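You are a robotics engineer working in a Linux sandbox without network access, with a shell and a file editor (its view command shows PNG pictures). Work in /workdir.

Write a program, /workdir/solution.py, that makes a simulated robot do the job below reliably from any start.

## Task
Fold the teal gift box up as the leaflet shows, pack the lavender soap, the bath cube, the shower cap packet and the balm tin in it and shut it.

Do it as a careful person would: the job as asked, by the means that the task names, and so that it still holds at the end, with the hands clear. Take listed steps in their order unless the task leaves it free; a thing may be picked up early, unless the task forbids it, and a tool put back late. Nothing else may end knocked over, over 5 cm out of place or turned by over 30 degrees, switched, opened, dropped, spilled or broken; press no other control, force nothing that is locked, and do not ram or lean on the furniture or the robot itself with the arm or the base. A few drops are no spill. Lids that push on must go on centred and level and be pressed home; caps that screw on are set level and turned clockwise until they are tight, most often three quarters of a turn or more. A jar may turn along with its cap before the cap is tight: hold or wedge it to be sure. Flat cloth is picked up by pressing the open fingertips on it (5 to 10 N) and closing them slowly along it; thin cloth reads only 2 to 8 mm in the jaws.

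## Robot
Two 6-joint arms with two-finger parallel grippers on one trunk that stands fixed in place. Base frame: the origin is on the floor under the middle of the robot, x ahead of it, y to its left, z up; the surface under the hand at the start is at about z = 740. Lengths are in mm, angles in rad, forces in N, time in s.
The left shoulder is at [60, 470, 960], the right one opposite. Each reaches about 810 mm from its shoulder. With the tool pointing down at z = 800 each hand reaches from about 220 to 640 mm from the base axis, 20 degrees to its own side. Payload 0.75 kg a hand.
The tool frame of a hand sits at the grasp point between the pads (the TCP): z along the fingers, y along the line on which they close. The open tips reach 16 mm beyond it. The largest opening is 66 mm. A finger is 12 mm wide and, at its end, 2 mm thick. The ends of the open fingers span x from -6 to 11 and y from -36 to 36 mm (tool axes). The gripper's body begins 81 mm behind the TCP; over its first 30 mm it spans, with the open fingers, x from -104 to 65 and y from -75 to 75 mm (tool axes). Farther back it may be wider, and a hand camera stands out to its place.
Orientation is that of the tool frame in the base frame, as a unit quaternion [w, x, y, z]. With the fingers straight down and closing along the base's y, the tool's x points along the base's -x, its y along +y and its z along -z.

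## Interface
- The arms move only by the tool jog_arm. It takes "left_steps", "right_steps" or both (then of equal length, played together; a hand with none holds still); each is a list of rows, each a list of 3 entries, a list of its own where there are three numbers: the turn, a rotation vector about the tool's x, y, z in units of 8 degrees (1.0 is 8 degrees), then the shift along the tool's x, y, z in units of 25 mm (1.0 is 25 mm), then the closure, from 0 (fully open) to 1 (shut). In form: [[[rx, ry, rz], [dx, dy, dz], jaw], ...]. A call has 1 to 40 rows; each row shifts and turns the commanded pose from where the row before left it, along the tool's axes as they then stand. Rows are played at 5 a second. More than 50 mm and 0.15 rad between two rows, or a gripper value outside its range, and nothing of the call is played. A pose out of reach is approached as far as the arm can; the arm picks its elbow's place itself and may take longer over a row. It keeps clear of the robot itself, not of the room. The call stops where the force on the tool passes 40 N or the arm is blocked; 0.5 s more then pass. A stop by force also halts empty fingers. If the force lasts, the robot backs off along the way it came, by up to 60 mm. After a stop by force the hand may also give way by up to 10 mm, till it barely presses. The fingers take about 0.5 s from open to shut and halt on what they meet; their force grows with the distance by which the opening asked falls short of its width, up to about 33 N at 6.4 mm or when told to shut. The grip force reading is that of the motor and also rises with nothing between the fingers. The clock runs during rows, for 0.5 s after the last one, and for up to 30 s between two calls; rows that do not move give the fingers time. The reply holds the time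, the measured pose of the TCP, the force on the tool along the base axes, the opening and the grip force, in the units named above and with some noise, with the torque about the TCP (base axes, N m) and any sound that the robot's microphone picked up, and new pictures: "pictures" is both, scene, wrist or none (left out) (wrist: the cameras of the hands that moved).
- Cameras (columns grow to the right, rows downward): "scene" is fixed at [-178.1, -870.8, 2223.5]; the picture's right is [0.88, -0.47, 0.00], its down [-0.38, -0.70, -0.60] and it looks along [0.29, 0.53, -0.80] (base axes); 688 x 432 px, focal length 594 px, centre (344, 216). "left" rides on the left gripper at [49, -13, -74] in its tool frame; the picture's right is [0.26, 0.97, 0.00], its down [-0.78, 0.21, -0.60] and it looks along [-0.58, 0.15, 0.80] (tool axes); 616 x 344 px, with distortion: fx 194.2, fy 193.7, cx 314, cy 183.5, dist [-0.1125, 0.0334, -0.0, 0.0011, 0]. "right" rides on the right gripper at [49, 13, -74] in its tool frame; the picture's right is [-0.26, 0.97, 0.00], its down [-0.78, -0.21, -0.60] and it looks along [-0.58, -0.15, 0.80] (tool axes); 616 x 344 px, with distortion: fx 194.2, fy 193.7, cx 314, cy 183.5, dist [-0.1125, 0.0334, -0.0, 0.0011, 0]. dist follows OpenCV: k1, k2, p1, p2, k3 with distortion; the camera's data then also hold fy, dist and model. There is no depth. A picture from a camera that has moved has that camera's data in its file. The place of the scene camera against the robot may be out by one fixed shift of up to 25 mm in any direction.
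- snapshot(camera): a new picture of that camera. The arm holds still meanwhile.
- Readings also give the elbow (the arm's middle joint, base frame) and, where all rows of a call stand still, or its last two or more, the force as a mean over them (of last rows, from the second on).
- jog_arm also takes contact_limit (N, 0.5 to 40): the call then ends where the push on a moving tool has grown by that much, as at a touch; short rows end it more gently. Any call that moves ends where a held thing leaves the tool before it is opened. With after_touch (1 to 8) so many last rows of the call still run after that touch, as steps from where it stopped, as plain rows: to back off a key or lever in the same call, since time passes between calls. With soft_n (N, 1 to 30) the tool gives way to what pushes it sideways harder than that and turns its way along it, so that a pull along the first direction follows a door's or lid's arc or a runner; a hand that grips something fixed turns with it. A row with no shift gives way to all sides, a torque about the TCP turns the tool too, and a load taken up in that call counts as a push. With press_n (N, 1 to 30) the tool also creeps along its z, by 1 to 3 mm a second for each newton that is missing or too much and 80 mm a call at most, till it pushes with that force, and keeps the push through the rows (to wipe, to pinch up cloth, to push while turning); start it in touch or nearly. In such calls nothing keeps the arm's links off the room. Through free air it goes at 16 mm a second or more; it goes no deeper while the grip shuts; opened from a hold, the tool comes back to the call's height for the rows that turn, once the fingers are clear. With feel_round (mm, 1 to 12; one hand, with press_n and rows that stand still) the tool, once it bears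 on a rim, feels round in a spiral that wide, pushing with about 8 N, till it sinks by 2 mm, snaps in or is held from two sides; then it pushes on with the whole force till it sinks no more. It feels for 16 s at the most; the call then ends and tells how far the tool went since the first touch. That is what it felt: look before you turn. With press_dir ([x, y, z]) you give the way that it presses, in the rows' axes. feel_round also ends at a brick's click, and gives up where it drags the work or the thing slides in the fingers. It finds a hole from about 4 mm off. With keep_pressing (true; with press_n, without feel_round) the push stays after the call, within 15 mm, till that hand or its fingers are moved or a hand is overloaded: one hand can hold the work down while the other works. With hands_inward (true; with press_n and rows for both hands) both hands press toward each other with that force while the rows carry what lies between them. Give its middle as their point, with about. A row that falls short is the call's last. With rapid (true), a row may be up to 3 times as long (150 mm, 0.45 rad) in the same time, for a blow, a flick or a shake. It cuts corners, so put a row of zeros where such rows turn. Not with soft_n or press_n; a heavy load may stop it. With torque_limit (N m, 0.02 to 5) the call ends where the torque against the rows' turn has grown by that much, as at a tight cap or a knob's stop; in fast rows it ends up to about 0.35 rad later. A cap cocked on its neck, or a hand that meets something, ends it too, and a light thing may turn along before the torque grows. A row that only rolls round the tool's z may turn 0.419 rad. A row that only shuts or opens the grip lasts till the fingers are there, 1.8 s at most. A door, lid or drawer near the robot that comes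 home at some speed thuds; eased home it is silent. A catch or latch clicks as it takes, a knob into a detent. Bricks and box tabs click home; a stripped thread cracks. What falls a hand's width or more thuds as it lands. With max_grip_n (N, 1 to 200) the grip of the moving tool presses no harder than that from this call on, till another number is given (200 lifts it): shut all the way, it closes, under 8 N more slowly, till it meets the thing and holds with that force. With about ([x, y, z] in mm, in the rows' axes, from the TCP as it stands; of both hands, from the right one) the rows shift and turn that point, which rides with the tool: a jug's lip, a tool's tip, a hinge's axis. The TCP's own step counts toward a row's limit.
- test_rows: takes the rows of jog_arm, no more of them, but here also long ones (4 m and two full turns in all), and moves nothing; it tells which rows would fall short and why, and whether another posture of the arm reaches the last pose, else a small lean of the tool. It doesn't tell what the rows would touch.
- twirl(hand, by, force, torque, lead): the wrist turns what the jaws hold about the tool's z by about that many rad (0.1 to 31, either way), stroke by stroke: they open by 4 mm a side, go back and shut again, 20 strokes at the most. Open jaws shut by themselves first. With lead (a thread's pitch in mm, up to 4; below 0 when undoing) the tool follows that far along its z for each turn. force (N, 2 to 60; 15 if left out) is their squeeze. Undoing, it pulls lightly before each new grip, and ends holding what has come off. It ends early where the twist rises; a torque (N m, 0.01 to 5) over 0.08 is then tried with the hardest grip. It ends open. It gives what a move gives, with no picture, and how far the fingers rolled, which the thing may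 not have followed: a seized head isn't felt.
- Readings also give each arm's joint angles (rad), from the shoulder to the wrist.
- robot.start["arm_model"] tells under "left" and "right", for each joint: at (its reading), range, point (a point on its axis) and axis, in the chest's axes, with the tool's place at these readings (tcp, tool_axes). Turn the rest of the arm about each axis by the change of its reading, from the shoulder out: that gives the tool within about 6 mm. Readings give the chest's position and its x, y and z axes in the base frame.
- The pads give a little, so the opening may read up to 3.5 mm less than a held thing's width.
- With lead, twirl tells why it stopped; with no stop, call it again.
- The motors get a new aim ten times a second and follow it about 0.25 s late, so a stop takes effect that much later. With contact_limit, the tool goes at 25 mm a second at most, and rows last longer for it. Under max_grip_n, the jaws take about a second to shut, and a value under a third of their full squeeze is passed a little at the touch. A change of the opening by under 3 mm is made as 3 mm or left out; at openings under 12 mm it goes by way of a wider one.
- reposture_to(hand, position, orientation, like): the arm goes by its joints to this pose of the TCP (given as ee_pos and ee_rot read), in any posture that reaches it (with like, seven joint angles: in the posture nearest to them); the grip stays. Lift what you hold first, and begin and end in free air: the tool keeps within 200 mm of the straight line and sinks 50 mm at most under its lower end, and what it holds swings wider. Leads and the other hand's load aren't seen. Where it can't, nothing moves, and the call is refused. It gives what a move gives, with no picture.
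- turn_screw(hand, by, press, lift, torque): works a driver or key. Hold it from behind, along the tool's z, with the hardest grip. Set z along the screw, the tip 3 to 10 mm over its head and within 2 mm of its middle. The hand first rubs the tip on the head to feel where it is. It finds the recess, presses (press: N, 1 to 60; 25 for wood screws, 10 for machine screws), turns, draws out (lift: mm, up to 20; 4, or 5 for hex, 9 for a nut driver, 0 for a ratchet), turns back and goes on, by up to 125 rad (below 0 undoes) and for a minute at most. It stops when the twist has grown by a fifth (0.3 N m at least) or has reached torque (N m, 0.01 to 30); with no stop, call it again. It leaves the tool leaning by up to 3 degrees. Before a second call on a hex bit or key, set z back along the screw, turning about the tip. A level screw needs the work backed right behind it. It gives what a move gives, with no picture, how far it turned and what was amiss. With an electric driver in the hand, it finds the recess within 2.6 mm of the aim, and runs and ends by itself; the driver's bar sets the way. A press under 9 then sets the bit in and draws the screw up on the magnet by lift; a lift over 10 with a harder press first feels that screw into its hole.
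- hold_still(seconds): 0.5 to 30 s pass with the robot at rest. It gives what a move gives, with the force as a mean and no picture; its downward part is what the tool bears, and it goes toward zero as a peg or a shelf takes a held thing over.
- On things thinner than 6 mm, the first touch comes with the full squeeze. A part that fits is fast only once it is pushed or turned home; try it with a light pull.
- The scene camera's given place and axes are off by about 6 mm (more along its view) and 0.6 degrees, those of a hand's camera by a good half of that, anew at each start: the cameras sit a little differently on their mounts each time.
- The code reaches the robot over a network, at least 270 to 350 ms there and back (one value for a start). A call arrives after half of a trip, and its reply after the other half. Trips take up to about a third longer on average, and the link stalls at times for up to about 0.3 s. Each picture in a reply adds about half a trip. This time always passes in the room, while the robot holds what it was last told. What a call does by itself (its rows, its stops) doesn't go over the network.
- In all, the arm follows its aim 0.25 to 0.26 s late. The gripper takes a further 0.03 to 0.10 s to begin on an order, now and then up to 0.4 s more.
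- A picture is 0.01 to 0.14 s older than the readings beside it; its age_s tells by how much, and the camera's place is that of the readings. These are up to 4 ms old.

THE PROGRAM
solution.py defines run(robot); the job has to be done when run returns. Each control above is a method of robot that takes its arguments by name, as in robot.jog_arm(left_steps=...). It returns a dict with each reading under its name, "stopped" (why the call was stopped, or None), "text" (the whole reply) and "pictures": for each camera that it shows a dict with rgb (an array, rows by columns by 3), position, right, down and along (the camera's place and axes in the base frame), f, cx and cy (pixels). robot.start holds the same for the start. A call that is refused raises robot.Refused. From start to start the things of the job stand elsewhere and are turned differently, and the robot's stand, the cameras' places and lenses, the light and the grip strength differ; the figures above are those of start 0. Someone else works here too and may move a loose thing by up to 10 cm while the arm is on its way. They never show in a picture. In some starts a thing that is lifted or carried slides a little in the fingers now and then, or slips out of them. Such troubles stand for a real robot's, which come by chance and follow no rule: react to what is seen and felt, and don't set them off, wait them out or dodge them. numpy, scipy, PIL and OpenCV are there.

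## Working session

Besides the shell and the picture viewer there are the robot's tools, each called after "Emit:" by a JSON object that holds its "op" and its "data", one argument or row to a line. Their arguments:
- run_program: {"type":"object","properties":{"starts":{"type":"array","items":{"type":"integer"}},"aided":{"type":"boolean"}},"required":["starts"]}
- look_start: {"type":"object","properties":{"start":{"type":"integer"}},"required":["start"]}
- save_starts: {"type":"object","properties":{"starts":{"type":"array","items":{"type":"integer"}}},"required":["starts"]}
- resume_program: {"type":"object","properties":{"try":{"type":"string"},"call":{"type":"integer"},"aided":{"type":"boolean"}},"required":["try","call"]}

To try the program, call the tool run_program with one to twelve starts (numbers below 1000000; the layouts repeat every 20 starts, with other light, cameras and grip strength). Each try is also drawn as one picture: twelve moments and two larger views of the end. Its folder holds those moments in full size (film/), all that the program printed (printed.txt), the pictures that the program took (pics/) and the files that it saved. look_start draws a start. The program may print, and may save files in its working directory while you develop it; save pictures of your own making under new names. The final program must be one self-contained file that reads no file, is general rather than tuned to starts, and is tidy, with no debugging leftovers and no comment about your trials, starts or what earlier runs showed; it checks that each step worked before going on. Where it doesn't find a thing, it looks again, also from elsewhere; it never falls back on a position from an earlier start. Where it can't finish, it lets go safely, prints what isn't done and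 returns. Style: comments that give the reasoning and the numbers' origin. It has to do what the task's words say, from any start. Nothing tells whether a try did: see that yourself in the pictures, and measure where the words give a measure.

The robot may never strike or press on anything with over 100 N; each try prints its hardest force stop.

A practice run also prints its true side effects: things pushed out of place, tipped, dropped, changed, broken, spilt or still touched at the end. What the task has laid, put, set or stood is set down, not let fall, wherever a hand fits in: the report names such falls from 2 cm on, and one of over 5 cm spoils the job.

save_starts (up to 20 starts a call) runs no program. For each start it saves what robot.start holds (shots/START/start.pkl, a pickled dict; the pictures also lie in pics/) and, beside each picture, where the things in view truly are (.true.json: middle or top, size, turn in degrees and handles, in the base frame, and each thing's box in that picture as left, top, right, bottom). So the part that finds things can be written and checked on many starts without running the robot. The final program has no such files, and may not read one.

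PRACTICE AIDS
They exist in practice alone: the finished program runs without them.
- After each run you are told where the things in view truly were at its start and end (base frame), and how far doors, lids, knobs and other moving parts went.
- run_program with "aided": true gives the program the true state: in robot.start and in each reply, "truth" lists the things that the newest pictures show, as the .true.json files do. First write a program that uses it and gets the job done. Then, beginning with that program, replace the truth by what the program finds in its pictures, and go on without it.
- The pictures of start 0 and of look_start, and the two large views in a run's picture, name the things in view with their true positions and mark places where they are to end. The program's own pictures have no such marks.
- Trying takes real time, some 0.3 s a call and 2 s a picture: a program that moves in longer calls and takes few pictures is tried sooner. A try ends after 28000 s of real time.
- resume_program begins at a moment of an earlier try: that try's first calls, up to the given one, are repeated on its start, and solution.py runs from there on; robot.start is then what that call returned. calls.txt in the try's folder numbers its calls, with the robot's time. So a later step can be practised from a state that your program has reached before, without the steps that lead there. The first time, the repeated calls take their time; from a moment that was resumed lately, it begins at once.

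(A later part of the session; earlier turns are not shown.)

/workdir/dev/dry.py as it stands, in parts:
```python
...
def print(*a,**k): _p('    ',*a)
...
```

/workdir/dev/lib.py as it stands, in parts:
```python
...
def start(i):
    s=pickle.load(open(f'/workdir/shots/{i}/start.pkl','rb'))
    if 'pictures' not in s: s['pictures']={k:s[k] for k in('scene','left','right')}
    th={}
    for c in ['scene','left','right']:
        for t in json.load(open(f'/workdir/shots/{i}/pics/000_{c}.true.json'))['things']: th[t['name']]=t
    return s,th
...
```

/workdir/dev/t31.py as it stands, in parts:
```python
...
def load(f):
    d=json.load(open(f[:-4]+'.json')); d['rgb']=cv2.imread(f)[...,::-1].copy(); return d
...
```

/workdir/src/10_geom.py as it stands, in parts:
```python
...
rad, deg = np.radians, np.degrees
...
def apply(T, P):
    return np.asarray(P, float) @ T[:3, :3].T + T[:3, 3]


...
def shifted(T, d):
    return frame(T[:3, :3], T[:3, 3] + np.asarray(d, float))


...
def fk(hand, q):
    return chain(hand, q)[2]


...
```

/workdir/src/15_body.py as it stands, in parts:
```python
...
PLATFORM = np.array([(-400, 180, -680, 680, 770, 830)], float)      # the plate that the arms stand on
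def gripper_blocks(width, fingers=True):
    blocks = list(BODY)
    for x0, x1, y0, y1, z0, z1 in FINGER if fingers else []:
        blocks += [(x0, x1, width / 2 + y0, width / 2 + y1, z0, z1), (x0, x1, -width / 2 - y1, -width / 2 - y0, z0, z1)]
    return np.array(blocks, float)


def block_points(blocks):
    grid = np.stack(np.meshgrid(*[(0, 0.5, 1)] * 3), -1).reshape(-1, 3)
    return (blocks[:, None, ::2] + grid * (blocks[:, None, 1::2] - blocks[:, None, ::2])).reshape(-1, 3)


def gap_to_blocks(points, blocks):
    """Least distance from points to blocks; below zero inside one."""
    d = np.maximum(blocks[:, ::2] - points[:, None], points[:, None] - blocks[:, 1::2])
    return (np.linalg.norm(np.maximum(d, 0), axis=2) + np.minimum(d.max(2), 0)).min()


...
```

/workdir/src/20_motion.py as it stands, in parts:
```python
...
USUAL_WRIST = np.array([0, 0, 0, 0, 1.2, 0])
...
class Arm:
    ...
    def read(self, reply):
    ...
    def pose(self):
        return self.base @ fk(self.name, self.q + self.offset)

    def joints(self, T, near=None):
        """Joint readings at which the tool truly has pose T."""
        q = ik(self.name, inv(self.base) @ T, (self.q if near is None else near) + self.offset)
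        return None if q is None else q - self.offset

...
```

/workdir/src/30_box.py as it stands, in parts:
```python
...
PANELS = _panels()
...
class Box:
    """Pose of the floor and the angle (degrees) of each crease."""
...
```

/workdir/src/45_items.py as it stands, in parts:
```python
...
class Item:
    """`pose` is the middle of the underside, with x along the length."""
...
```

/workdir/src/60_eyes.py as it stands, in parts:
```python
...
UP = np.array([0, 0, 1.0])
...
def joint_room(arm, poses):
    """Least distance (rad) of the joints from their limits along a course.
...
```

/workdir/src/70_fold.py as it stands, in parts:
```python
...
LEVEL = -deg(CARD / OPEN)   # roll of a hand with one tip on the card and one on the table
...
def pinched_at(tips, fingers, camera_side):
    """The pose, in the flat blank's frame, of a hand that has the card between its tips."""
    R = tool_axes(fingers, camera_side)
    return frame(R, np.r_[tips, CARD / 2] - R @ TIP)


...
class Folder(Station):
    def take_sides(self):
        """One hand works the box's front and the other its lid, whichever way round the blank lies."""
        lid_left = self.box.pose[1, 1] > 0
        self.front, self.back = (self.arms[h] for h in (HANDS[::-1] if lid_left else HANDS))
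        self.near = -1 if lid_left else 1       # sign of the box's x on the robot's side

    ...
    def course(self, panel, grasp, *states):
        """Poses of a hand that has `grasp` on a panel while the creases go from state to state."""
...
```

Emit:
{"op": "run_program", "data": {
  "starts": [7,4,1,2,3,5],
  "aided": true
}}

```text
start 7: the program ran to its end; ended at 1902 s after 553 calls; force stops 0; side effects: none; picture: runs/052_start7/film.png
truly, at the start (base frame, mm): teal gift box middle [369.0, -27.0, 741.0], turned -26.0 degrees; lavender soap middle [599.0, 450.0, 751.0], turned -21.0 degrees; teal gift box inside top [369.0, -26.0, 742.0], turned -26.0 degrees; bath cube middle [643.0, -429.0, 752.0], turned 26.0 degrees; shower cap packet middle [400.0, -311.0, 749.0], turned 67.0 degrees; balm tin middle [314.0, 382.0, 750.0], turned -141.0 degrees; teal gift box left lid wing middle [360.0, 212.0, 741.0], turned to 0.0 degrees (shut 90.0, open 0.0); teal gift box lid middle [460.0, 160.0, 741.0], turned to 0.0 degrees (shut 90.0, open 0.0); teal gift box lid flap middle [503.0, 248.0, 741.0], turned to 0.0 degrees (shut 90.0, open 0.0); teal gift box left back ear middle [305.0, 121.0, 741.0], turned to 0.0 degrees (shut 90.0, open 0.0); teal gift box back wall middle [415.0, 68.0, 741.0], turned to -0.0 degrees (shut 90.0, open 0.0); teal gift box right lid wing middle [563.0, 113.0, 741.0], turned to 0.0 degrees (shut 90.0, open 0.0); teal gift box inner wall middle [298.0, -173.0, 741.0], turned to -0.0 degrees (shut 90.0, open 0.0); teal gift box wall top middle [310.0, -148.0, 741.0], turned to -0.0 degrees (shut 90.0, open 0.0); teal gift box front wall middle [322.0, -122.0, 741.0], turned to -0.0 degrees (shut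 90.0, open 0.0); teal gift box left side middle [259.0, 26.0, 741.0], turned to 0.0 degrees (shut 90.0, open 0.0)
truly, at the end (base frame, mm): teal gift box middle [396.0, -62.0, 741.0], turned -1.0 degrees; lavender soap middle [359.0, -39.0, 753.0], turned -91.0 degrees; teal gift box inside top [396.0, -61.0, 742.0], turned -1.0 degrees; bath cube middle [432.0, -90.0, 754.0], turned 91.0 degrees; shower cap packet middle [434.0, -30.0, 751.0], turned -90.0 degrees; balm tin middle [359.0, -90.0, 752.0], turned -20.0 degrees; teal gift box wall top middle [394.0, -140.0, 793.0], turned to 84.4 degrees (shut 90.0, open 0.0); teal gift box left front ear middle [327.0, -138.0, 767.0], turned to 89.6 degrees (shut 90.0, open 0.0); teal gift box lid flap middle [394.0, -134.0, 776.0], turned to 89.3 degrees (shut 90.0, open 0.0); teal gift box front wall middle [394.0, -142.0, 767.0], turned to 89.5 degrees (shut 90.0, open 0.0); teal gift box inner wall middle [394.0, -137.0, 768.0], turned to 94.8 degrees (shut 90.0, open 0.0); teal gift box left lid wing middle [308.0, -59.0, 776.0], turned to 103.1 degrees (shut 90.0, open 0.0); teal gift box left side middle [299.0, -60.0, 767.0], turned to 89.2 degrees (shut 90.0, open 0.0); teal gift box lid middle [396.0, -57.0, 796.0], turned to 90.3 degrees (shut 90.0, open 0.0); teal gift box left back ear middle [329.0, 15.0, 767.0], turned to 91.6 degrees (shut 90.0, open 0.0); teal gift box right lid wing middle [484.0, -63.0, 776.0], turned to 103.1 degrees (shut 90.0, open 0.0)
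truly, parts that move: teal gift box left lid wing turns from 90 (shut) to 0 (open) degrees: 0 at the start, 0 to 172 on the way, 103.1 at the end; teal gift box lid turns from 90 (shut) to 0 (open) degrees: 0 at the start, -3.1 to 90.3 on the way, 90.3 at the end; teal gift box lid flap turns from 90 (shut) to 0 (open) degrees: 0 at the start, 0 to 134.8 on the way, 89.3 at the end; teal gift box left back ear turns from 90 (shut) to 0 (open) degrees: 0 at the start, -44.5 to 155.6 on the way, 91.6 at the end; teal gift box back wall turns from 90 (shut) to 0 (open) degrees: -0 at the start, -2.3 to 90.5 on the way, 87.8 at the end; teal gift box right lid wing turns from 90 (shut) to 0 (open) degrees: 0 at the start, -0.6 to 172 on the way, 103.1 at the end; teal gift box inner wall turns from 90 (shut) to 0 (open) degrees: -0 at the start, -0 to 128.9 on the way, 94.8 at the end; teal gift box wall top turns from 90 (shut) to 0 (open) degrees: -0 at the start, -0.2 to 88.2 on the way, 84.4 at the end
Trying again: the left hand cannot reach [274. 112. 827.]
Trying again: the left hand cannot reach [275. 115. 827.]
done

start 4: the program ran to its end; ended at 387 s after 175 calls; force stops 0; side effects: none; picture: runs/052_start4/film.png
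truly, at the start (base frame, mm): teal gift box middle [348.0, -30.0, 741.0], turned -155.0 degrees; lavender soap middle [408.0, 293.0, 751.0], turned -60.0 degrees; teal gift box inside top [348.0, -31.0, 742.0], turned -155.0 degrees; bath cube middle [229.0, -271.0, 752.0], turned -79.0 degrees; shower cap packet middle [476.0, -436.0, 749.0], turned 6.0 degrees; balm tin middle [285.0, 288.0, 750.0], turned 125.0 degrees; teal gift box wall top middle [291.0, 92.0, 741.0], turned to -0.0 degrees (shut 90.0, open 0.0); teal gift box inner wall middle [279.0, 117.0, 741.0], turned to -0.0 degrees (shut 90.0, open 0.0); teal gift box front wall middle [303.0, 66.0, 741.0], turned to -0.0 degrees (shut 90.0, open 0.0); teal gift box left front ear middle [413.0, 118.0, 741.0], turned to -0.0 degrees (shut 90.0, open 0.0); teal gift box lid middle [436.0, -218.0, 741.0], turned to 0.0 degrees (shut 90.0, open 0.0); teal gift box back wall middle [393.0, -125.0, 741.0], turned to -0.0 degrees (shut 90.0, open 0.0); teal gift box right lid wing middle [335.0, -269.0, 741.0], turned to 0.0 degrees (shut 90.0, open 0.0); teal gift box right back ear middle [282.0, -176.0, 741.0], turned to 0.0 degrees (shut 90.0, open 0.0); teal gift box left side middle [458.0, 22.0, 741.0], turned to 0.0 degrees (shut 90.0, open 0.0); teal gift box lid flap middle [477.0, -307.0, 741.0], turned to 0.0 degrees (shut 90.0, open 0.0)
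truly, at the end (base frame, mm): teal gift box middle [348.0, -30.0, 741.0], turned -155.0 degrees; lavender soap middle [536.0, 451.0, 751.0], turned 0.0 degrees; bath cube middle [229.0, -271.0, 752.0], turned -79.0 degrees; shower cap packet middle [536.0, -449.0, 749.0], turned 0.0 degrees; balm tin middle [306.0, 511.0, 750.0], turned 128.0 degrees; teal gift box right lid wing middle [335.0, -269.0, 741.0], turned to 0.0 degrees (shut 90.0, open 0.0); teal gift box right back ear middle [282.0, -176.0, 741.0], turned to 0.0 degrees (shut 90.0, open 0.0); teal gift box lid middle [436.0, -218.0, 741.0], turned to 0.0 degrees (shut 90.0, open 0.0); teal gift box lid flap middle [477.0, -307.0, 741.0], turned to 0.0 degrees (shut 90.0, open 0.0); teal gift box inner wall middle [279.0, 117.0, 741.0], turned to -0.0 degrees (shut 90.0, open 0.0); teal gift box back wall middle [393.0, -125.0, 741.0], turned to -0.0 degrees (shut 90.0, open 0.0); teal gift box wall top middle [291.0, 92.0, 741.0], turned to -0.0 degrees (shut 90.0, open 0.0); teal gift box right side middle [237.0, -81.0, 741.0], turned to 0.0 degrees (shut 90.0, open 0.0); teal gift box left front ear middle [413.0, 118.0, 741.0], turned to -0.0 degrees (shut 90.0, open 0.0); teal gift box front wall middle [303.0, 66.0, 741.0], turned to -0.0 degrees (shut 90.0, open 0.0); teal gift box left lid wing middle [540.0, -173.0, 741.0], turned to 0.0 degrees (shut 90.0, open 0.0)
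truly, parts that move: teal gift box wall top turns from 90 (shut) to 0 (open) degrees: -0 at the start, -0 to -0 on the way, -0 at the end; teal gift box inner wall turns from 90 (shut) to 0 (open) degrees: -0 at the start, -0 to -0 on the way, -0 at the end; teal gift box front wall turns from 90 (shut) to 0 (open) degrees: -0 at the start, -0 to -0 on the way, -0 at the end; teal gift box left front ear turns from 90 (shut) to 0 (open) degrees: -0 at the start, -0 to -0 on the way, -0 at the end; teal gift box lid turns from 90 (shut) to 0 (open) degrees: 0 at the start, 0 to 0 on the way, 0 at the end; teal gift box back wall turns from 90 (shut) to 0 (open) degrees: -0 at the start, -0 to -0 on the way, -0 at the end; teal gift box right lid wing turns from 90 (shut) to 0 (open) degrees: 0 at the start, 0 to 0 on the way, 0 at the end; teal gift box right back ear turns from 90 (shut) to 0 (open) degrees: 0 at the start, 0 to 0 on the way, 0 at the end
Trying again: a move was cut short: out of reach
Trying again: a move was cut short: out of reach
Trying again: a move was cut short: out of reach
Trying again: a move was cut short: out of reach
Trying again: a move was cut short: out of reach
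Trying again: a move was cut short: out of reach
NOT DONE the table is not cleared for folding

start 1: the program ran to its end; ended at 1852 s after 550 calls; force stops 0; side effects: none; picture: runs/052_start1/film.png
truly, at the start (base frame, mm): teal gift box middle [472.0, 66.0, 741.0], turned 170.0 degrees; lavender soap middle [581.0, 322.0, 751.0], turned -24.0 degrees; teal gift box inside top [472.0, 64.0, 742.0], turned 170.0 degrees; bath cube middle [322.0, -291.0, 752.0], turned 125.0 degrees; shower cap packet middle [403.0, -358.0, 749.0], turned -79.0 degrees; balm tin middle [300.0, 267.0, 750.0], turned 38.0 degrees; teal gift box lid middle [436.0, -139.0, 741.0], turned to 0.0 degrees (shut 90.0, open 0.0); teal gift box right lid wing middle [325.0, -124.0, 741.0], turned to 0.0 degrees (shut 90.0, open 0.0); teal gift box lid flap middle [420.0, -236.0, 741.0], turned to 0.0 degrees (shut 90.0, open 0.0); teal gift box back wall middle [454.0, -39.0, 741.0], turned to -0.0 degrees (shut 90.0, open 0.0); teal gift box right back ear middle [334.0, -17.0, 741.0], turned to 0.0 degrees (shut 90.0, open 0.0); teal gift box left lid wing middle [547.0, -162.0, 741.0], turned to 0.0 degrees (shut 90.0, open 0.0); teal gift box left back ear middle [574.0, -59.0, 741.0], turned to 0.0 degrees (shut 90.0, open 0.0); teal gift box right front ear middle [370.0, 191.0, 741.0], turned to -0.0 degrees (shut 90.0, open 0.0); teal gift box right side middle [351.0, 86.0, 741.0], turned to 0.0 degrees (shut 90.0, open 0.0); teal gift box wall top middle [495.0, 198.0, 741.0], turned to -0.0 degrees (shut 90.0, open 0.0)
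truly, at the end (base frame, mm): teal gift box wall top middle [393.0, 141.0, 793.0], turned to 83.5 degrees (shut 90.0, open 0.0); teal gift box lid flap middle [393.0, 135.0, 777.0], turned to 89.5 degrees (shut 90.0, open 0.0); teal gift box front wall middle [392.0, 144.0, 767.0], turned to 89.5 degrees (shut 90.0, open 0.0); teal gift box lid middle [396.0, 58.0, 796.0], turned to 90.0 degrees (shut 90.0, open 0.0); teal gift box back wall middle [399.0, -17.0, 767.0], turned to 87.7 degrees (shut 90.0, open 0.0); teal gift box left side middle [492.0, 68.0, 767.0], turned to 89.2 degrees (shut 90.0, open 0.0)
truly, parts that move: teal gift box lid turns from 90 (shut) to 0 (open) degrees: 0 at the start, -4.5 to 90 on the way, 90 at the end; teal gift box right lid wing turns from 90 (shut) to 0 (open) degrees: 0 at the start, -0.3 to 172 on the way, 101.1 at the end; teal gift box lid flap turns from 90 (shut) to 0 (open) degrees: 0 at the start, -5.6 to 135.5 on the way, 89.5 at the end; teal gift box back wall turns from 90 (shut) to 0 (open) degrees: -0 at the start, -2.3 to 90.5 on the way, 87.7 at the end; teal gift box right back ear turns from 90 (shut) to 0 (open) degrees: 0 at the start, -39.9 to 154.5 on the way, 90.6 at the end; teal gift box left lid wing turns from 90 (shut) to 0 (open) degrees: 0 at the start, 0 to 172 on the way, 103.1 at the end; teal gift box left back ear turns from 90 (shut) to 0 (open) degrees: 0 at the start, -22.3 to 151.9 on the way, 89.8 at the end; teal gift box right front ear turns from 90 (shut) to 0 (open) degrees: -0 at the start, -40 to 146.9 on the way, 89.6 at the end
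done

start 2: the program ran to its end; ended at 1776 s after 500 calls; force stops 0; side effects: none; picture: runs/052_start2/film.png
truly, at the start (base frame, mm): teal gift box middle [352.0, -44.0, 741.0], turned -178.0 degrees; lavender soap middle [286.0, 356.0, 751.0], turned -52.0 degrees; teal gift box inside top [352.0, -45.0, 742.0], turned -178.0 degrees; bath cube middle [596.0, -532.0, 752.0], turned -82.0 degrees; shower cap packet middle [376.0, -458.0, 749.0], turned -177.0 degrees; balm tin middle [555.0, 300.0, 750.0], turned 118.0 degrees; teal gift box inner wall middle [346.0, 118.0, 741.0], turned to -0.0 degrees (shut 90.0, open 0.0); teal gift box wall top middle [347.0, 90.0, 741.0], turned to -0.0 degrees (shut 90.0, open 0.0); teal gift box front wall middle [348.0, 62.0, 741.0], turned to -0.0 degrees (shut 90.0, open 0.0); teal gift box lid middle [360.0, -251.0, 741.0], turned to 0.0 degrees (shut 90.0, open 0.0); teal gift box back wall middle [356.0, -149.0, 741.0], turned to -0.0 degrees (shut 90.0, open 0.0); teal gift box right front ear middle [227.0, 58.0, 741.0], turned to -0.0 degrees (shut 90.0, open 0.0); teal gift box left front ear middle [470.0, 67.0, 741.0], turned to -0.0 degrees (shut 90.0, open 0.0); teal gift box right lid wing middle [247.0, -259.0, 741.0], turned to 0.0 degrees (shut 90.0, open 0.0); teal gift box left lid wing middle [472.0, -251.0, 741.0], turned to 0.0 degrees (shut 90.0, open 0.0); teal gift box right back ear middle [234.0, -153.0, 741.0], turned to 0.0 degrees (shut 90.0, open 0.0)
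truly, at the end (base frame, mm): teal gift box middle [402.0, 37.0, 741.0], turned -179.0 degrees; teal gift box wall top middle [400.0, 115.0, 793.0], turned to 83.5 degrees (shut 90.0, open 0.0); teal gift box front wall middle [400.0, 117.0, 767.0], turned to 89.5 degrees (shut 90.0, open 0.0); teal gift box lid flap middle [401.0, 109.0, 775.0], turned to 89.0 degrees (shut 90.0, open 0.0); teal gift box inner wall middle [401.0, 112.0, 768.0], turned to 95.7 degrees (shut 90.0, open 0.0); teal gift box left front ear middle [468.0, 116.0, 767.0], turned to 89.6 degrees (shut 90.0, open 0.0); teal gift box right lid wing middle [315.0, 34.0, 775.0], turned to 103.1 degrees (shut 90.0, open 0.0); teal gift box right side middle [306.0, 35.0, 767.0], turned to 89.2 degrees (shut 90.0, open 0.0); teal gift box lid middle [403.0, 32.0, 795.0], turned to 90.6 degrees (shut 90.0, open 0.0); teal gift box back wall middle [404.0, -43.0, 767.0], turned to 87.7 degrees (shut 90.0, open 0.0); teal gift box left lid wing middle [490.0, 38.0, 775.0], turned to 103.1 degrees (shut 90.0, open 0.0); teal gift box left side middle [499.0, 40.0, 767.0], turned to 89.2 degrees (shut 90.0, open 0.0); teal gift box left back ear middle [473.0, -38.0, 767.0], turned to 90.1 degrees (shut 90.0, open 0.0)
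truly, parts that move: teal gift box inner wall turns from 90 (shut) to 0 (open) degrees: -0 at the start, -0 to 139.2 on the way, 95.7 at the end; teal gift box wall top turns from 90 (shut) to 0 (open) degrees: -0 at the start, -0 to 87.8 on the way, 83.5 at the end; teal gift box front wall turns from 90 (shut) to 0 (open) degrees: -0 at the start, -0.2 to 90.5 on the way, 89.5 at the end; teal gift box lid turns from 90 (shut) to 0 (open) degrees: 0 at the start, -2.4 to 90.6 on the way, 90.6 at the end; teal gift box back wall turns from 90 (shut) to 0 (open) degrees: -0 at the start, -1 to 90.5 on the way, 87.7 at the end; teal gift box right front ear turns from 90 (shut) to 0 (open) degrees: -0 at the start, -27.7 to 90 on the way, 89.6 at the end; teal gift box left front ear turns from 90 (shut) to 0 (open) degrees: -0 at the start, -23.8 to 146.2 on the way, 89.6 at the end; teal gift box right lid wing turns from 90 (shut) to 0 (open) degrees: 0 at the start, 0 to 172 on the way, 103.1 at the end
done

start 3: the program ran to its end; ended at 1768 s after 509 calls; force stops 0; side effects: none; picture: runs/052_start3/film.png
truly, at the start (base frame, mm): teal gift box middle [407.0, 37.0, 741.0], turned 168.0 degrees; lavender soap middle [514.0, 405.0, 751.0], turned -35.0 degrees; teal gift box inside top [407.0, 36.0, 742.0], turned 168.0 degrees; bath cube middle [409.0, -344.0, 752.0], turned 161.0 degrees; shower cap packet middle [492.0, -357.0, 749.0], turned 148.0 degrees; balm tin middle [382.0, 521.0, 750.0], turned -134.0 degrees; teal gift box right front ear middle [311.0, 167.0, 741.0], turned to -0.0 degrees (shut 90.0, open 0.0); teal gift box right back ear middle [266.0, -39.0, 741.0], turned to 0.0 degrees (shut 90.0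, open 0.0); teal gift box right lid wing middle [252.0, -145.0, 741.0], turned to 0.0 degrees (shut 90.0, open 0.0); teal gift box right side middle [288.0, 63.0, 741.0], turned to 0.0 degrees (shut 90.0, open 0.0); teal gift box back wall middle [385.0, -66.0, 741.0], turned to -0.0 degrees (shut 90.0, open 0.0); teal gift box lid middle [363.0, -166.0, 741.0], turned to 0.0 degrees (shut 90.0, open 0.0); teal gift box front wall middle [430.0, 141.0, 741.0], turned to -0.0 degrees (shut 90.0, open 0.0); teal gift box wall top middle [436.0, 168.0, 741.0], turned to -0.0 degrees (shut 90.0, open 0.0); teal gift box inner wall middle [442.0, 196.0, 741.0], turned to -0.0 degrees (shut 90.0, open 0.0); teal gift box lid flap middle [342.0, -261.0, 741.0], turned to 0.0 degrees (shut 90.0, open 0.0)
truly, at the end (base frame, mm): teal gift box wall top middle [395.0, 137.0, 793.0], turned to 84.5 degrees (shut 90.0, open 0.0); teal gift box front wall middle [395.0, 139.0, 767.0], turned to 89.5 degrees (shut 90.0, open 0.0); teal gift box lid flap middle [395.0, 131.0, 775.0], turned to 89.0 degrees (shut 90.0, open 0.0); teal gift box inner wall middle [395.0, 134.0, 768.0], turned to 94.7 degrees (shut 90.0, open 0.0); teal gift box right lid wing middle [311.0, 54.0, 775.0], turned to 103.1 degrees (shut 90.0, open 0.0); teal gift box right side middle [302.0, 55.0, 767.0], turned to 89.2 degrees (shut 90.0, open 0.0); teal gift box lid middle [399.0, 54.0, 795.0], turned to 90.7 degrees (shut 90.0, open 0.0); teal gift box back wall middle [402.0, -21.0, 767.0], turned to 87.8 degrees (shut 90.0, open 0.0)
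truly, parts that move: teal gift box right front ear turns from 90 (shut) to 0 (open) degrees: -0 at the start, -36.3 to 146.6 on the way, 89.6 at the end; teal gift box right back ear turns from 90 (shut) to 0 (open) degrees: 0 at the start, -36.2 to 156.5 on the way, 91.7 at the end; teal gift box right lid wing turns from 90 (shut) to 0 (open) degrees: 0 at the start, 0 to 172 on the way, 103.1 at the end; teal gift box right side turns from 90 (shut) to 0 (open) degrees: 0 at the start, 0 to 151.7 on the way, 89.2 at the end; teal gift box back wall turns from 90 (shut) to 0 (open) degrees: -0 at the start, -2.2 to 90.5 on the way, 87.8 at the end; teal gift box lid turns from 90 (shut) to 0 (open) degrees: 0 at the start, -0.2 to 90.7 on the way, 90.7 at the end; teal gift box front wall turns from 90 (shut) to 0 (open) degrees: -0 at the start, -0.2 to 90.5 on the way, 89.5 at the end; teal gift box wall top turns from 90 (shut) to 0 (open) degrees: -0 at the start, -0 to 88.2 on the way, 84.5 at the end
done

start 5: the program ran to its end; ended at 1987 s after 586 calls; force stops 0; side effects: none; picture: runs/052_start5/film.png
truly, at the start (base frame, mm): teal gift box middle [414.0, -45.0, 741.0], turned 163.0 degrees; lavender soap middle [543.0, 287.0, 751.0], turned 112.0 degrees; teal gift box inside top [414.0, -46.0, 742.0], turned 163.0 degrees; bath cube middle [533.0, -380.0, 752.0], turned 87.0 degrees; shower cap packet middle [551.0, -280.0, 749.0], turned 145.0 degrees; balm tin middle [423.0, 384.0, 750.0], turned -105.0 degrees; teal gift box back wall middle [383.0, -146.0, 741.0], turned to -0.0 degrees (shut 90.0, open 0.0); teal gift box right front ear middle [330.0, 93.0, 741.0], turned to -0.0 degrees (shut 90.0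, open 0.0); teal gift box right back ear middle [267.0, -109.0, 741.0], turned to 0.0 degrees (shut 90.0, open 0.0); teal gift box lid middle [353.0, -243.0, 741.0], turned to 0.0 degrees (shut 90.0, open 0.0); teal gift box right lid wing middle [244.0, -213.0, 741.0], turned to 0.0 degrees (shut 90.0, open 0.0); teal gift box right side middle [298.0, -9.0, 741.0], turned to 0.0 degrees (shut 90.0, open 0.0); teal gift box front wall middle [446.0, 57.0, 741.0], turned to -0.0 degrees (shut 90.0, open 0.0); teal gift box wall top middle [454.0, 84.0, 741.0], turned to -0.0 degrees (shut 90.0, open 0.0); teal gift box inner wall middle [462.0, 110.0, 741.0], turned to -0.0 degrees (shut 90.0, open 0.0); teal gift box left back ear middle [500.0, -181.0, 741.0], turned to 0.0 degrees (shut 90.0, open 0.0)
truly, at the end (base frame, mm): teal gift box wall top middle [392.0, 144.0, 793.0], turned to 83.4 degrees (shut 90.0, open 0.0); teal gift box front wall middle [392.0, 146.0, 767.0], turned to 89.5 degrees (shut 90.0, open 0.0); teal gift box lid flap middle [393.0, 137.0, 773.0], turned to 88.2 degrees (shut 90.0, open 0.0); teal gift box inner wall middle [393.0, 141.0, 768.0], turned to 95.8 degrees (shut 90.0, open 0.0); teal gift box right lid wing middle [312.0, 57.0, 774.0], turned to 103.1 degrees (shut 90.0, open 0.0); teal gift box right side middle [304.0, 58.0, 767.0], turned to 89.3 degrees (shut 90.0, open 0.0); teal gift box lid middle [400.0, 61.0, 794.0], turned to 91.6 degrees (shut 90.0, open 0.0); teal gift box left side middle [495.0, 75.0, 767.0], turned to 89.3 degrees (shut 90.0, open 0.0); teal gift box back wall middle [407.0, -14.0, 767.0], turned to 87.7 degrees (shut 90.0, open 0.0)
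truly, parts that move: teal gift box back wall turns from 90 (shut) to 0 (open) degrees: -0 at the start, -2 to 90.5 on the way, 87.7 at the end; teal gift box right front ear turns from 90 (shut) to 0 (open) degrees: -0 at the start, -30.1 to 90.1 on the way, 89.6 at the end; teal gift box right back ear turns from 90 (shut) to 0 (open) degrees: 0 at the start, -30 to 153.7 on the way, 90.1 at the end; teal gift box lid turns from 90 (shut) to 0 (open) degrees: 0 at the start, -8.1 to 91.6 on the way, 91.6 at the end; teal gift box right lid wing turns from 90 (shut) to 0 (open) degrees: 0 at the start, 0 to 172 on the way, 103.1 at the end; teal gift box right side turns from 90 (shut) to 0 (open) degrees: 0 at the start, 0 to 150.8 on the way, 89.3 at the end; teal gift box front wall turns from 90 (shut) to 0 (open) degrees: -0 at the start, -0.2 to 90.5 on the way, 89.5 at the end; teal gift box wall top turns from 90 (shut) to 0 (open) degrees: -0 at the start, -0 to 87.3 on the way, 83.4 at the end
done
```

```bash
cd /workdir; grep REACH runs/052_start4/trace.txt | head -3 | cut -c1-420; grep -B3 -A2 MISHAP runs/052_start7/trace.txt | cut -c1-150; for s in 7 1 2 3 5; do echo "-- $s"; grep -v "spot\|mark" runs/052_start$s/trace.txt | grep "(!\|STOP\|tilt [1-9]" | cut -c1-140; done
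```

```text
   REACH 94 right hand out of reach, approached as far as the arm can row 4 (row 4: the arm would meet the robot's body; short by 6.0 mm and 0.0 rad)
   REACH 108 right hand out of reach, approached as far as the arm can row 4 (row 4: the arm would meet the robot's body; short by 5.0 mm and 0.0 rad)
   REACH 124 right hand out of reach, approached as far as the arm can row 4 (row 4: the arm would meet the robot's body; short by 5.0 mm and 0.0 rad)
[235]#25 v2 385,13,-0 !off [-6.5  4.3] tilt 0 
[249]#26 v3 382,10,1 !off [-6.3  3.7] tilt 0 ear_b+:93 side+:88
== mark earbF call 250 t 792.2
   MISHAP 250
[265]#27 v4 383,12,1 !off [-7.4  3.7] tilt 0 ear_b-:-23
   MISHAP 267
[279]#28 v4 381,9,1 !off [-7.3  4. ] tilt 0 ear_b-:17(!-23)
[294]#29 v5 379,5,2 !off [-7.   3.5] tilt 0 ear_b-:4(!-24) side-:88
-- 7
[279]#28 v4 381,9,1 !off [-7.3  4. ] tilt 0 ear_b-:17(!-23)
[294]#29 v5 379,5,2 !off [-7.   3.5] tilt 0 ear_b-:4(!-24) side-:88
[346]#34 v2 390,-55,2 !off [-6.8  2.6] tilt 0 inner:69(!66) front:35
[367]#35 v2 391,-55,3 !off [-5.6  4. ] tilt 0 front:87(!90)
[419]#39 v3 391,-64,3 !off [-5.3  0.5] tilt 0 wing+:65 back:37 lid:1 flap:7(!10)
[550]#57 v3 389,-60,-1 !off [-7.1  2. ] tilt 0 lid:91 back:88 flap:68(!89)
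-- 1
   STOP 340 stopped in row 13 (left hand): the held thing left the tool; the commanded pose is now the measured one
[408]#38 v3 393,59,179 !off [-3.8 -1.1] tilt 0 wing-:64 back:36 lid:0 flap:7(!10)
   STOP 439 stopped in row 19 (right hand): the held thing left the tool; the commanded pose is now the measured one
[457]#43 v2 394,58,175 !off [-2.7 -3.4] tilt 0 flap:82 back:21(!18) lid:-4(!-1)
-- 2
[157]#16 v3 423,43,175 !off [-0.9  9.2] tilt 0 side+:90 ear_f+:-1(!-13) ear_b+:-13
[169]#17 v2 393,56,180 !off [-1.4 10.3] tilt 0 ear_f+:-1(!-13)
-- 3
[315]#30 v3 393,56,179 !off [-5.4  0.7] tilt 0 inner:70(!66) front:33
[373]#34 v3 396,61,179 back:39 lid:1 flap:29(!26)
-- 5
[340]#35 v3 398,54,178 !off [ 3.6 -0.3] tilt 0 inner:70(!67) front:37
   STOP 348 stopped in row 12 (left hand): the held thing left the tool; the commanded pose is now the measured one
   STOP 441 stopped in row 19 (right hand): the held thing left the tool; the commanded pose is now the measured one
[585]#68 v2 401,68,-174 lid:89(!92) back:89 flap:88
```

View /workdir/runs/052_start1/film.png

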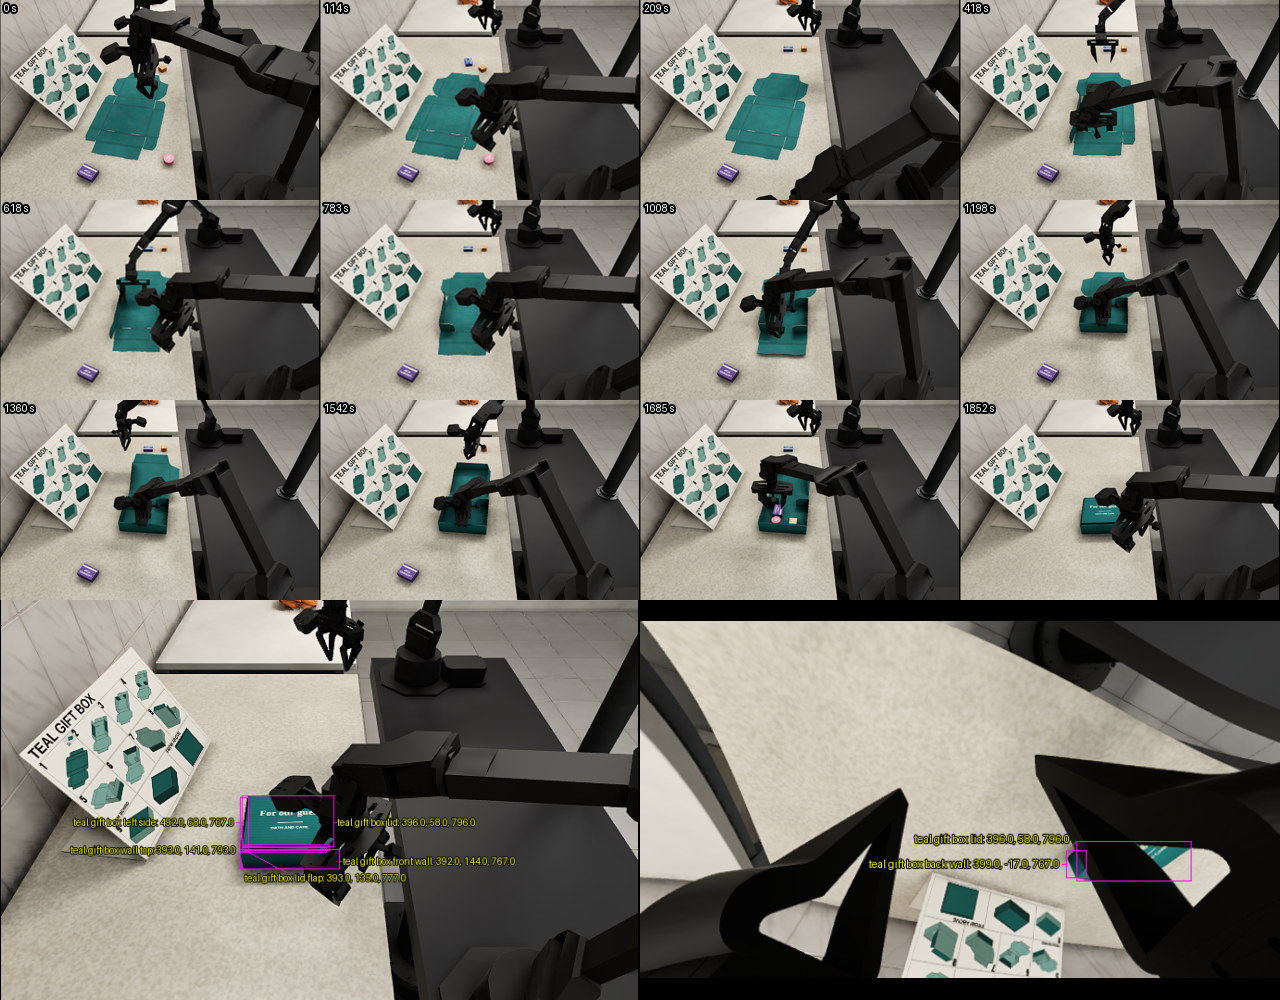

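```bash
cd /workdir; cat > dev/pinch.py <<'E'
# pinch statistics: measured roll at closing, widths, outcome
exec(open('/workdir/dev/lib.py').read())
import re
R=[]
for run in sys.argv[1:]:
    L=pickle.load(open(run+'/log.pkl','rb')); M=L['moves']; T=open(run+'/trace.txt').read().split('\n')
    sees=[(int(m.group(1)),L['shots'][int(m.group(2))]) for m in (re.match(r'\[(\d+)\]#(\d+)',l) for l in T) if m]
    groups=[]
    for i,m in enumerate(M):
        if m['who'][0]=='lift_from_flat':
            if not groups or groups[-1][-1][0]!=i-1: groups.append([])
            groups[-1].append((i,m))
    for g in groups:
        g=[m for _,m in g]; s=next((s for n,s in sees if n>g[-1]['n']),None)
        if s is None: continue
        name=next(iter(s['expected'])); B=Box(*s['box']); cr='top' if name=='inner' else name
        out=B.pose[:3,:3]@np.cross(UP,PANELS[cr][2])
        roll=lambda T: deg(np.arcsin((T[:3,1]*np.sign(T[:3,1]@out))[2]))-LEVEL
        k=next(i for i,m in enumerate(g) if m['width'][1]<65)
        near='N' if name[:4]=='side' and out[0]<0 else 'F' if name[:4]=='side' else ''
        R.append((name[:4].strip('+-')+near,B.angles[name],roll(g[k-1]['pose']),roll(g[k]['pose']),g[k]['width'][0],g[k+1]['width'][0],s['ang'].get(name,s['fit'][1][name]),np.linalg.norm(s['fit'][0][:2,3]-B.pose[:2,3]),run[-7:]))
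for r in sorted(R,key=lambda r:(r[0],r[1]>1.5,r[2])): print('%-6s from %2.0f roll %5.2f %5.2f w %4.1f %4.1f -> %3.0f slid %2.0f %s'%r)
E
python3 dev/pinch.py runs/052_start{7,1,2,3,5}
```

```text
flap   from -0 roll -0.36 -0.04 w 55.8 38.1 ->   7 slid  1 _start5
flap   from  0 roll -0.27  0.02 w 58.0 39.1 ->   0 slid  4 _start2
flap   from  0 roll  0.19  0.42 w 61.5 44.9 ->   0 slid  0 _start5
flap   from -0 roll  0.32  0.10 w 59.5 43.6 ->   4 slid  1 _start2
flap   from  0 roll  0.32  0.21 w 55.7 37.7 ->  12 slid  4 _start3
flap   from  0 roll  0.49  0.58 w 58.9 41.3 ->   5 slid  6 _start1
flap   from -0 roll  0.56  0.49 w 60.9 45.7 ->   0 slid  1 _start5
flap   from  0 roll  0.63  0.52 w 56.9 42.2 ->   5 slid  5 _start7
flap   from  5 roll  1.20  1.58 w 59.8 54.2 ->  23 slid  1 _start7
flap   from  5 roll  1.47  1.09 w 62.4 56.2 ->  24 slid  1 _start1
flap   from  2 roll  1.71  1.50 w 58.9 54.0 ->  22 slid  0 _start2
flap   from  6 roll  2.40  2.51 w 61.0 55.3 ->  24 slid  1 _start5
flap   from 12 roll  2.88  2.82 w 57.1 51.8 ->  25 slid  1 _start3
inne   from  0 roll -0.08  0.06 w 60.1 42.6 ->  -0 slid  3 _start2
inne   from  0 roll  0.17 -0.15 w 55.4 53.4 ->   8 slid  5 _start1
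inne   from  0 roll  0.27  0.23 w 57.8 55.8 ->   8 slid  4 _start5
inne   from  0 roll  0.33  0.15 w 56.2 54.5 ->   8 slid  2 _start3
inne   from  0 roll  0.44  0.13 w 57.6 55.4 ->   8 slid  3 _start7
inne   from -1 roll  0.51  0.60 w 58.2 56.0 ->   8 slid  1 _start2
inne   from  8 roll  2.86  2.57 w 55.9 54.0 ->  13 slid  3 _start3
inne   from  9 roll  3.03  2.86 w 59.7 56.4 ->  14 slid  1 _start5
sideF  from  0 roll  0.14  0.36 w 60.8 43.9 ->   2 slid  4 _start7
sideF  from  0 roll  0.18  0.25 w 58.3 41.5 ->   0 slid  5 _start3
sideF  from  0 roll  0.30  0.23 w 59.7 44.1 ->   0 slid  4 _start1
sideF  from  0 roll  0.38  0.49 w 62.1 43.9 ->   4 slid  3 _start2
sideF  from  0 roll  0.38  0.30 w 61.5 45.6 ->   2 slid  5 _start5
sideF  from -0 roll  0.48  0.60 w 57.6 40.6 ->   8 slid  3 _start3
sideF  from  0 roll  0.62  0.67 w 60.8 44.9 ->   5 slid  5 _start1
sideF  from  3 roll  0.73  0.72 w 59.0 55.1 ->  18 slid  2 _start7
sideF  from  2 roll  1.30  1.45 w 59.0 42.4 ->   3 slid  5 _start7
sideF  from  2 roll  1.59  1.41 w 60.0 54.2 ->  16 slid  4 _start5
sideF  from  5 roll  1.65  1.64 w 58.9 52.3 ->  17 slid  4 _start1
sideF  from  4 roll  1.71  1.93 w 60.5 54.9 ->  19 slid  2 _start2
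sideF  from  7 roll  2.19  2.23 w 57.6 53.0 ->  19 slid  1 _start3
sideN  from  0 roll -0.10 -0.02 w 62.4 44.5 ->   1 slid  3 _start1
sideN  from  0 roll -0.02  0.00 w 59.7 56.3 ->  16 slid  4 _start2
sideN  from  0 roll  0.01  0.21 w 58.7 40.8 ->   8 slid  4 _start5
sideN  from  0 roll  0.16  0.39 w 60.7 43.3 ->  11 slid  4 _start7
sideN  from  0 roll  0.31  0.29 w 62.6 45.8 ->   8 slid  3 _start3
sideN  from  1 roll  1.04  0.99 w 60.1 42.5 ->  10 slid  5 _start1
sideN  from 10 roll  2.66  2.85 w 59.6 56.2 ->  21 slid  2 _start7
sideN  from  8 roll  2.68  2.74 w 58.1 55.3 ->  19 slid  3 _start5
sideN  from  9 roll  2.78  2.94 w 59.3 55.8 ->  20 slid  3 _start1
sideN  from  7 roll  2.80  3.12 w 60.2 55.4 ->  20 slid  4 _start3
```

```bash
cd /workdir; cat > dev/t33.py <<'E'
exec(open('/workdir/dev/lib.py').read())
def restore(run,mark):
    d=pickle.loads(pickle.load(open(run+'/log.pkl','rb'))['marks'][mark]); s0,th=start(int(run.split('start')[1])%20)
    class Fake: start=s0
    class J(Job):
        def picture(S,c): return s0['pictures'][c]
    S=J(Fake)
    for h,a in S.arms.items(): a.__dict__.update(d['arms'][h])
    S.__dict__.update(d['self']); S.box=Box(*d['box']); S.items={n:Item(n,*v) for n,v in d['items'].items()}; S.take_sides(); return S
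if __name__=='__main__':
    S=restore('runs/052_start7','earbF'); name='ear_b-'; arm=S.back; s,end=-1,1; print(deg(arm.offset),S.box.angles[name],S.box.pose[:2,3])
    for lean in (0,.15,.3):
      for flip in (1,-1):
        g=pinched_at((s*131,end*112),(-s,end*lean,0),(0,flip,0)); q=USUAL_WRIST; Q=[]
        for T in S.course(name,g,{},{name:158}): q=arm.joints(T,q); Q.append(deg(q))
        print(lean,flip,Q[0],Q[len(Q)//2],Q[-1],joint_room(arm,S.course(name,g,{},{name:158})))
    S=restore('runs/052_start4','ready'); M=pickle.load(open('runs/052_start4/log.pkl','rb'))['moves']
    T=[m for m in M if m['n']<94][-1]['pose']; T=shifted(T,T[:3,2]*30); print(T[:3,:]); 
    for b in gripper_blocks(56): print(b,gap_to_blocks(apply(T,block_points(b[None])),PLATFORM).round(),end=' | ')
E
python3 dev/t33.py
```

```text
[ 1.7  0.   0.2 -3.1  3.2  3. ] -23.20146153886397 [381.7   9.7]
0 1 [-60.5  28.9 103.5   1.6  45.1   4.9] [-57.   34.7  92.6   1.8  50.2 102.7] [-61.5  38.6  85.1   1.8  53.7 184.8] -0.17175334515220175
0 -1 [ -60.4   28.2  104.8    1.6   44.5 -175. ] [-56.4  34.9  92.3   1.8  50.3 -76.7] [-61.6  39.4  83.6   1.8  54.5   4.7] -0.0003075990755410096
0.15 1 [-61.   33.8  94.9   2.9  57.2   3.6] [-60.9  33.9  94.7  12.5  47.5  92.1] [-61.   34.   94.6  -0.1  40.5 186.7] -0.2043075083206305
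0.15 -1 [ -60.9   33.    96.3    2.9   56.6 -176.3] [-60.3  34.   94.5  12.5  47.7 -87.2] [-61.1  34.6  93.2  -0.1  41.2   6.5] -0.023849715149713013
0.3 1 [-61.4  39.1  86.3   3.8  68.6   2.8] [-64.7  34.   96.2  23.4  46.9  81.1] [-60.5  30.6 102.8  -3.6  27.7 190.2] -0.26513089140566315
0.3 -1 [ -61.3   38.2   87.7    3.8   68.1 -177.1] [-64.1  33.9  96.   23.3  47.  -98.2] [-60.6  31.1 101.5  -3.4  28.4   9.9] -0.03720269139529453
[[  -1.    -0.2    0.   235.4]
 [  -0.2    1.     0.  -270.8]
 [  -0.    -0.    -1.   760.3]]
[ -18.   35.  -75.   75. -110.  -75.] 9.0 | [  35.   68.  -35.   35. -100.  -70.] 0.0 | [-125.  -30.  -25.   25. -160. -100.] 86.0 | [ -30.   30.  -35.   35. -240. -110.] 45.0 | [-3.   8.  28.  32.   8.  15.7] 45.0 | [ -3.    8.  -32.  -28.    8.   15.7] 56.0 | [-8. 13. 28. 37. -5.  8.] 36.0 | [ -8.  13. -37. -28.  -5.   8.] 48.0 | [-15.  20.  28.  44. -22.  -5.] 28.0 | [-15.  20. -44. -28. -22.  -5.] 41.0 | [-27.  32.  28.  55. -75. -22.] 14.0 | [-27.  32. -55. -28. -75. -22.] 29.0 | 
```

```bash
cd /workdir; cat > dev/t34.py <<'E'
__name__='x'; exec(open('/workdir/dev/t33.py').read())
for run in sys.argv[1:]:
    M=pickle.load(open(run+'/log.pkl','rb'))['moves']; W={}
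    for m in M:
        g=gap_to_blocks(apply(fk(m['hand'],m['lead']),block_points(gripper_blocks(m['width'][1]))),PLATFORM); k='/'.join([w for w in m['who'] if w not in('go_over','press_on','settle')][:2])
        W[k]=min(W.get(k,99),g)
    print(run[-7:],*['%s %.0f,'%(k,v) for k,v in W.items() if v<28])
S=restore('runs/052_start4','ready'); M=pickle.load(open('runs/052_start4/log.pkl','rb'))['moves']
T=[m for m in M if m['n']<94][-1]['pose']; T=shifted(T,T[:3,2]*30); a=S.arms['right']; C=fk('right',a.joints(T,USUAL_WRIST)); print(C[:3,3],T[:3,3],gap_to_blocks(apply(C,block_points(gripper_blocks(56))),PLATFORM))
E
python3 dev/t34.py runs/052_start{7,1,2,3,5,4}
```

```text
_start7 bend/wing_in 12, squeeze/wing_in 8,
_start1 calibrate/calibrate 19,
_start2 calibrate/calibrate 17, bend/wing_in 23, squeeze/wing_in 21, move_item/pack 24,
_start3 calibrate/calibrate -5,
_start5 bend/wing_in 20,
_start4 calibrate/calibrate 3, hover/move_item 16, move_item/clear_table 15, <lambda>/let_go 20,
[ 233.4 -274.8  761.2] [ 235.4 -270.8  760.3] 1.7163634230037133
```

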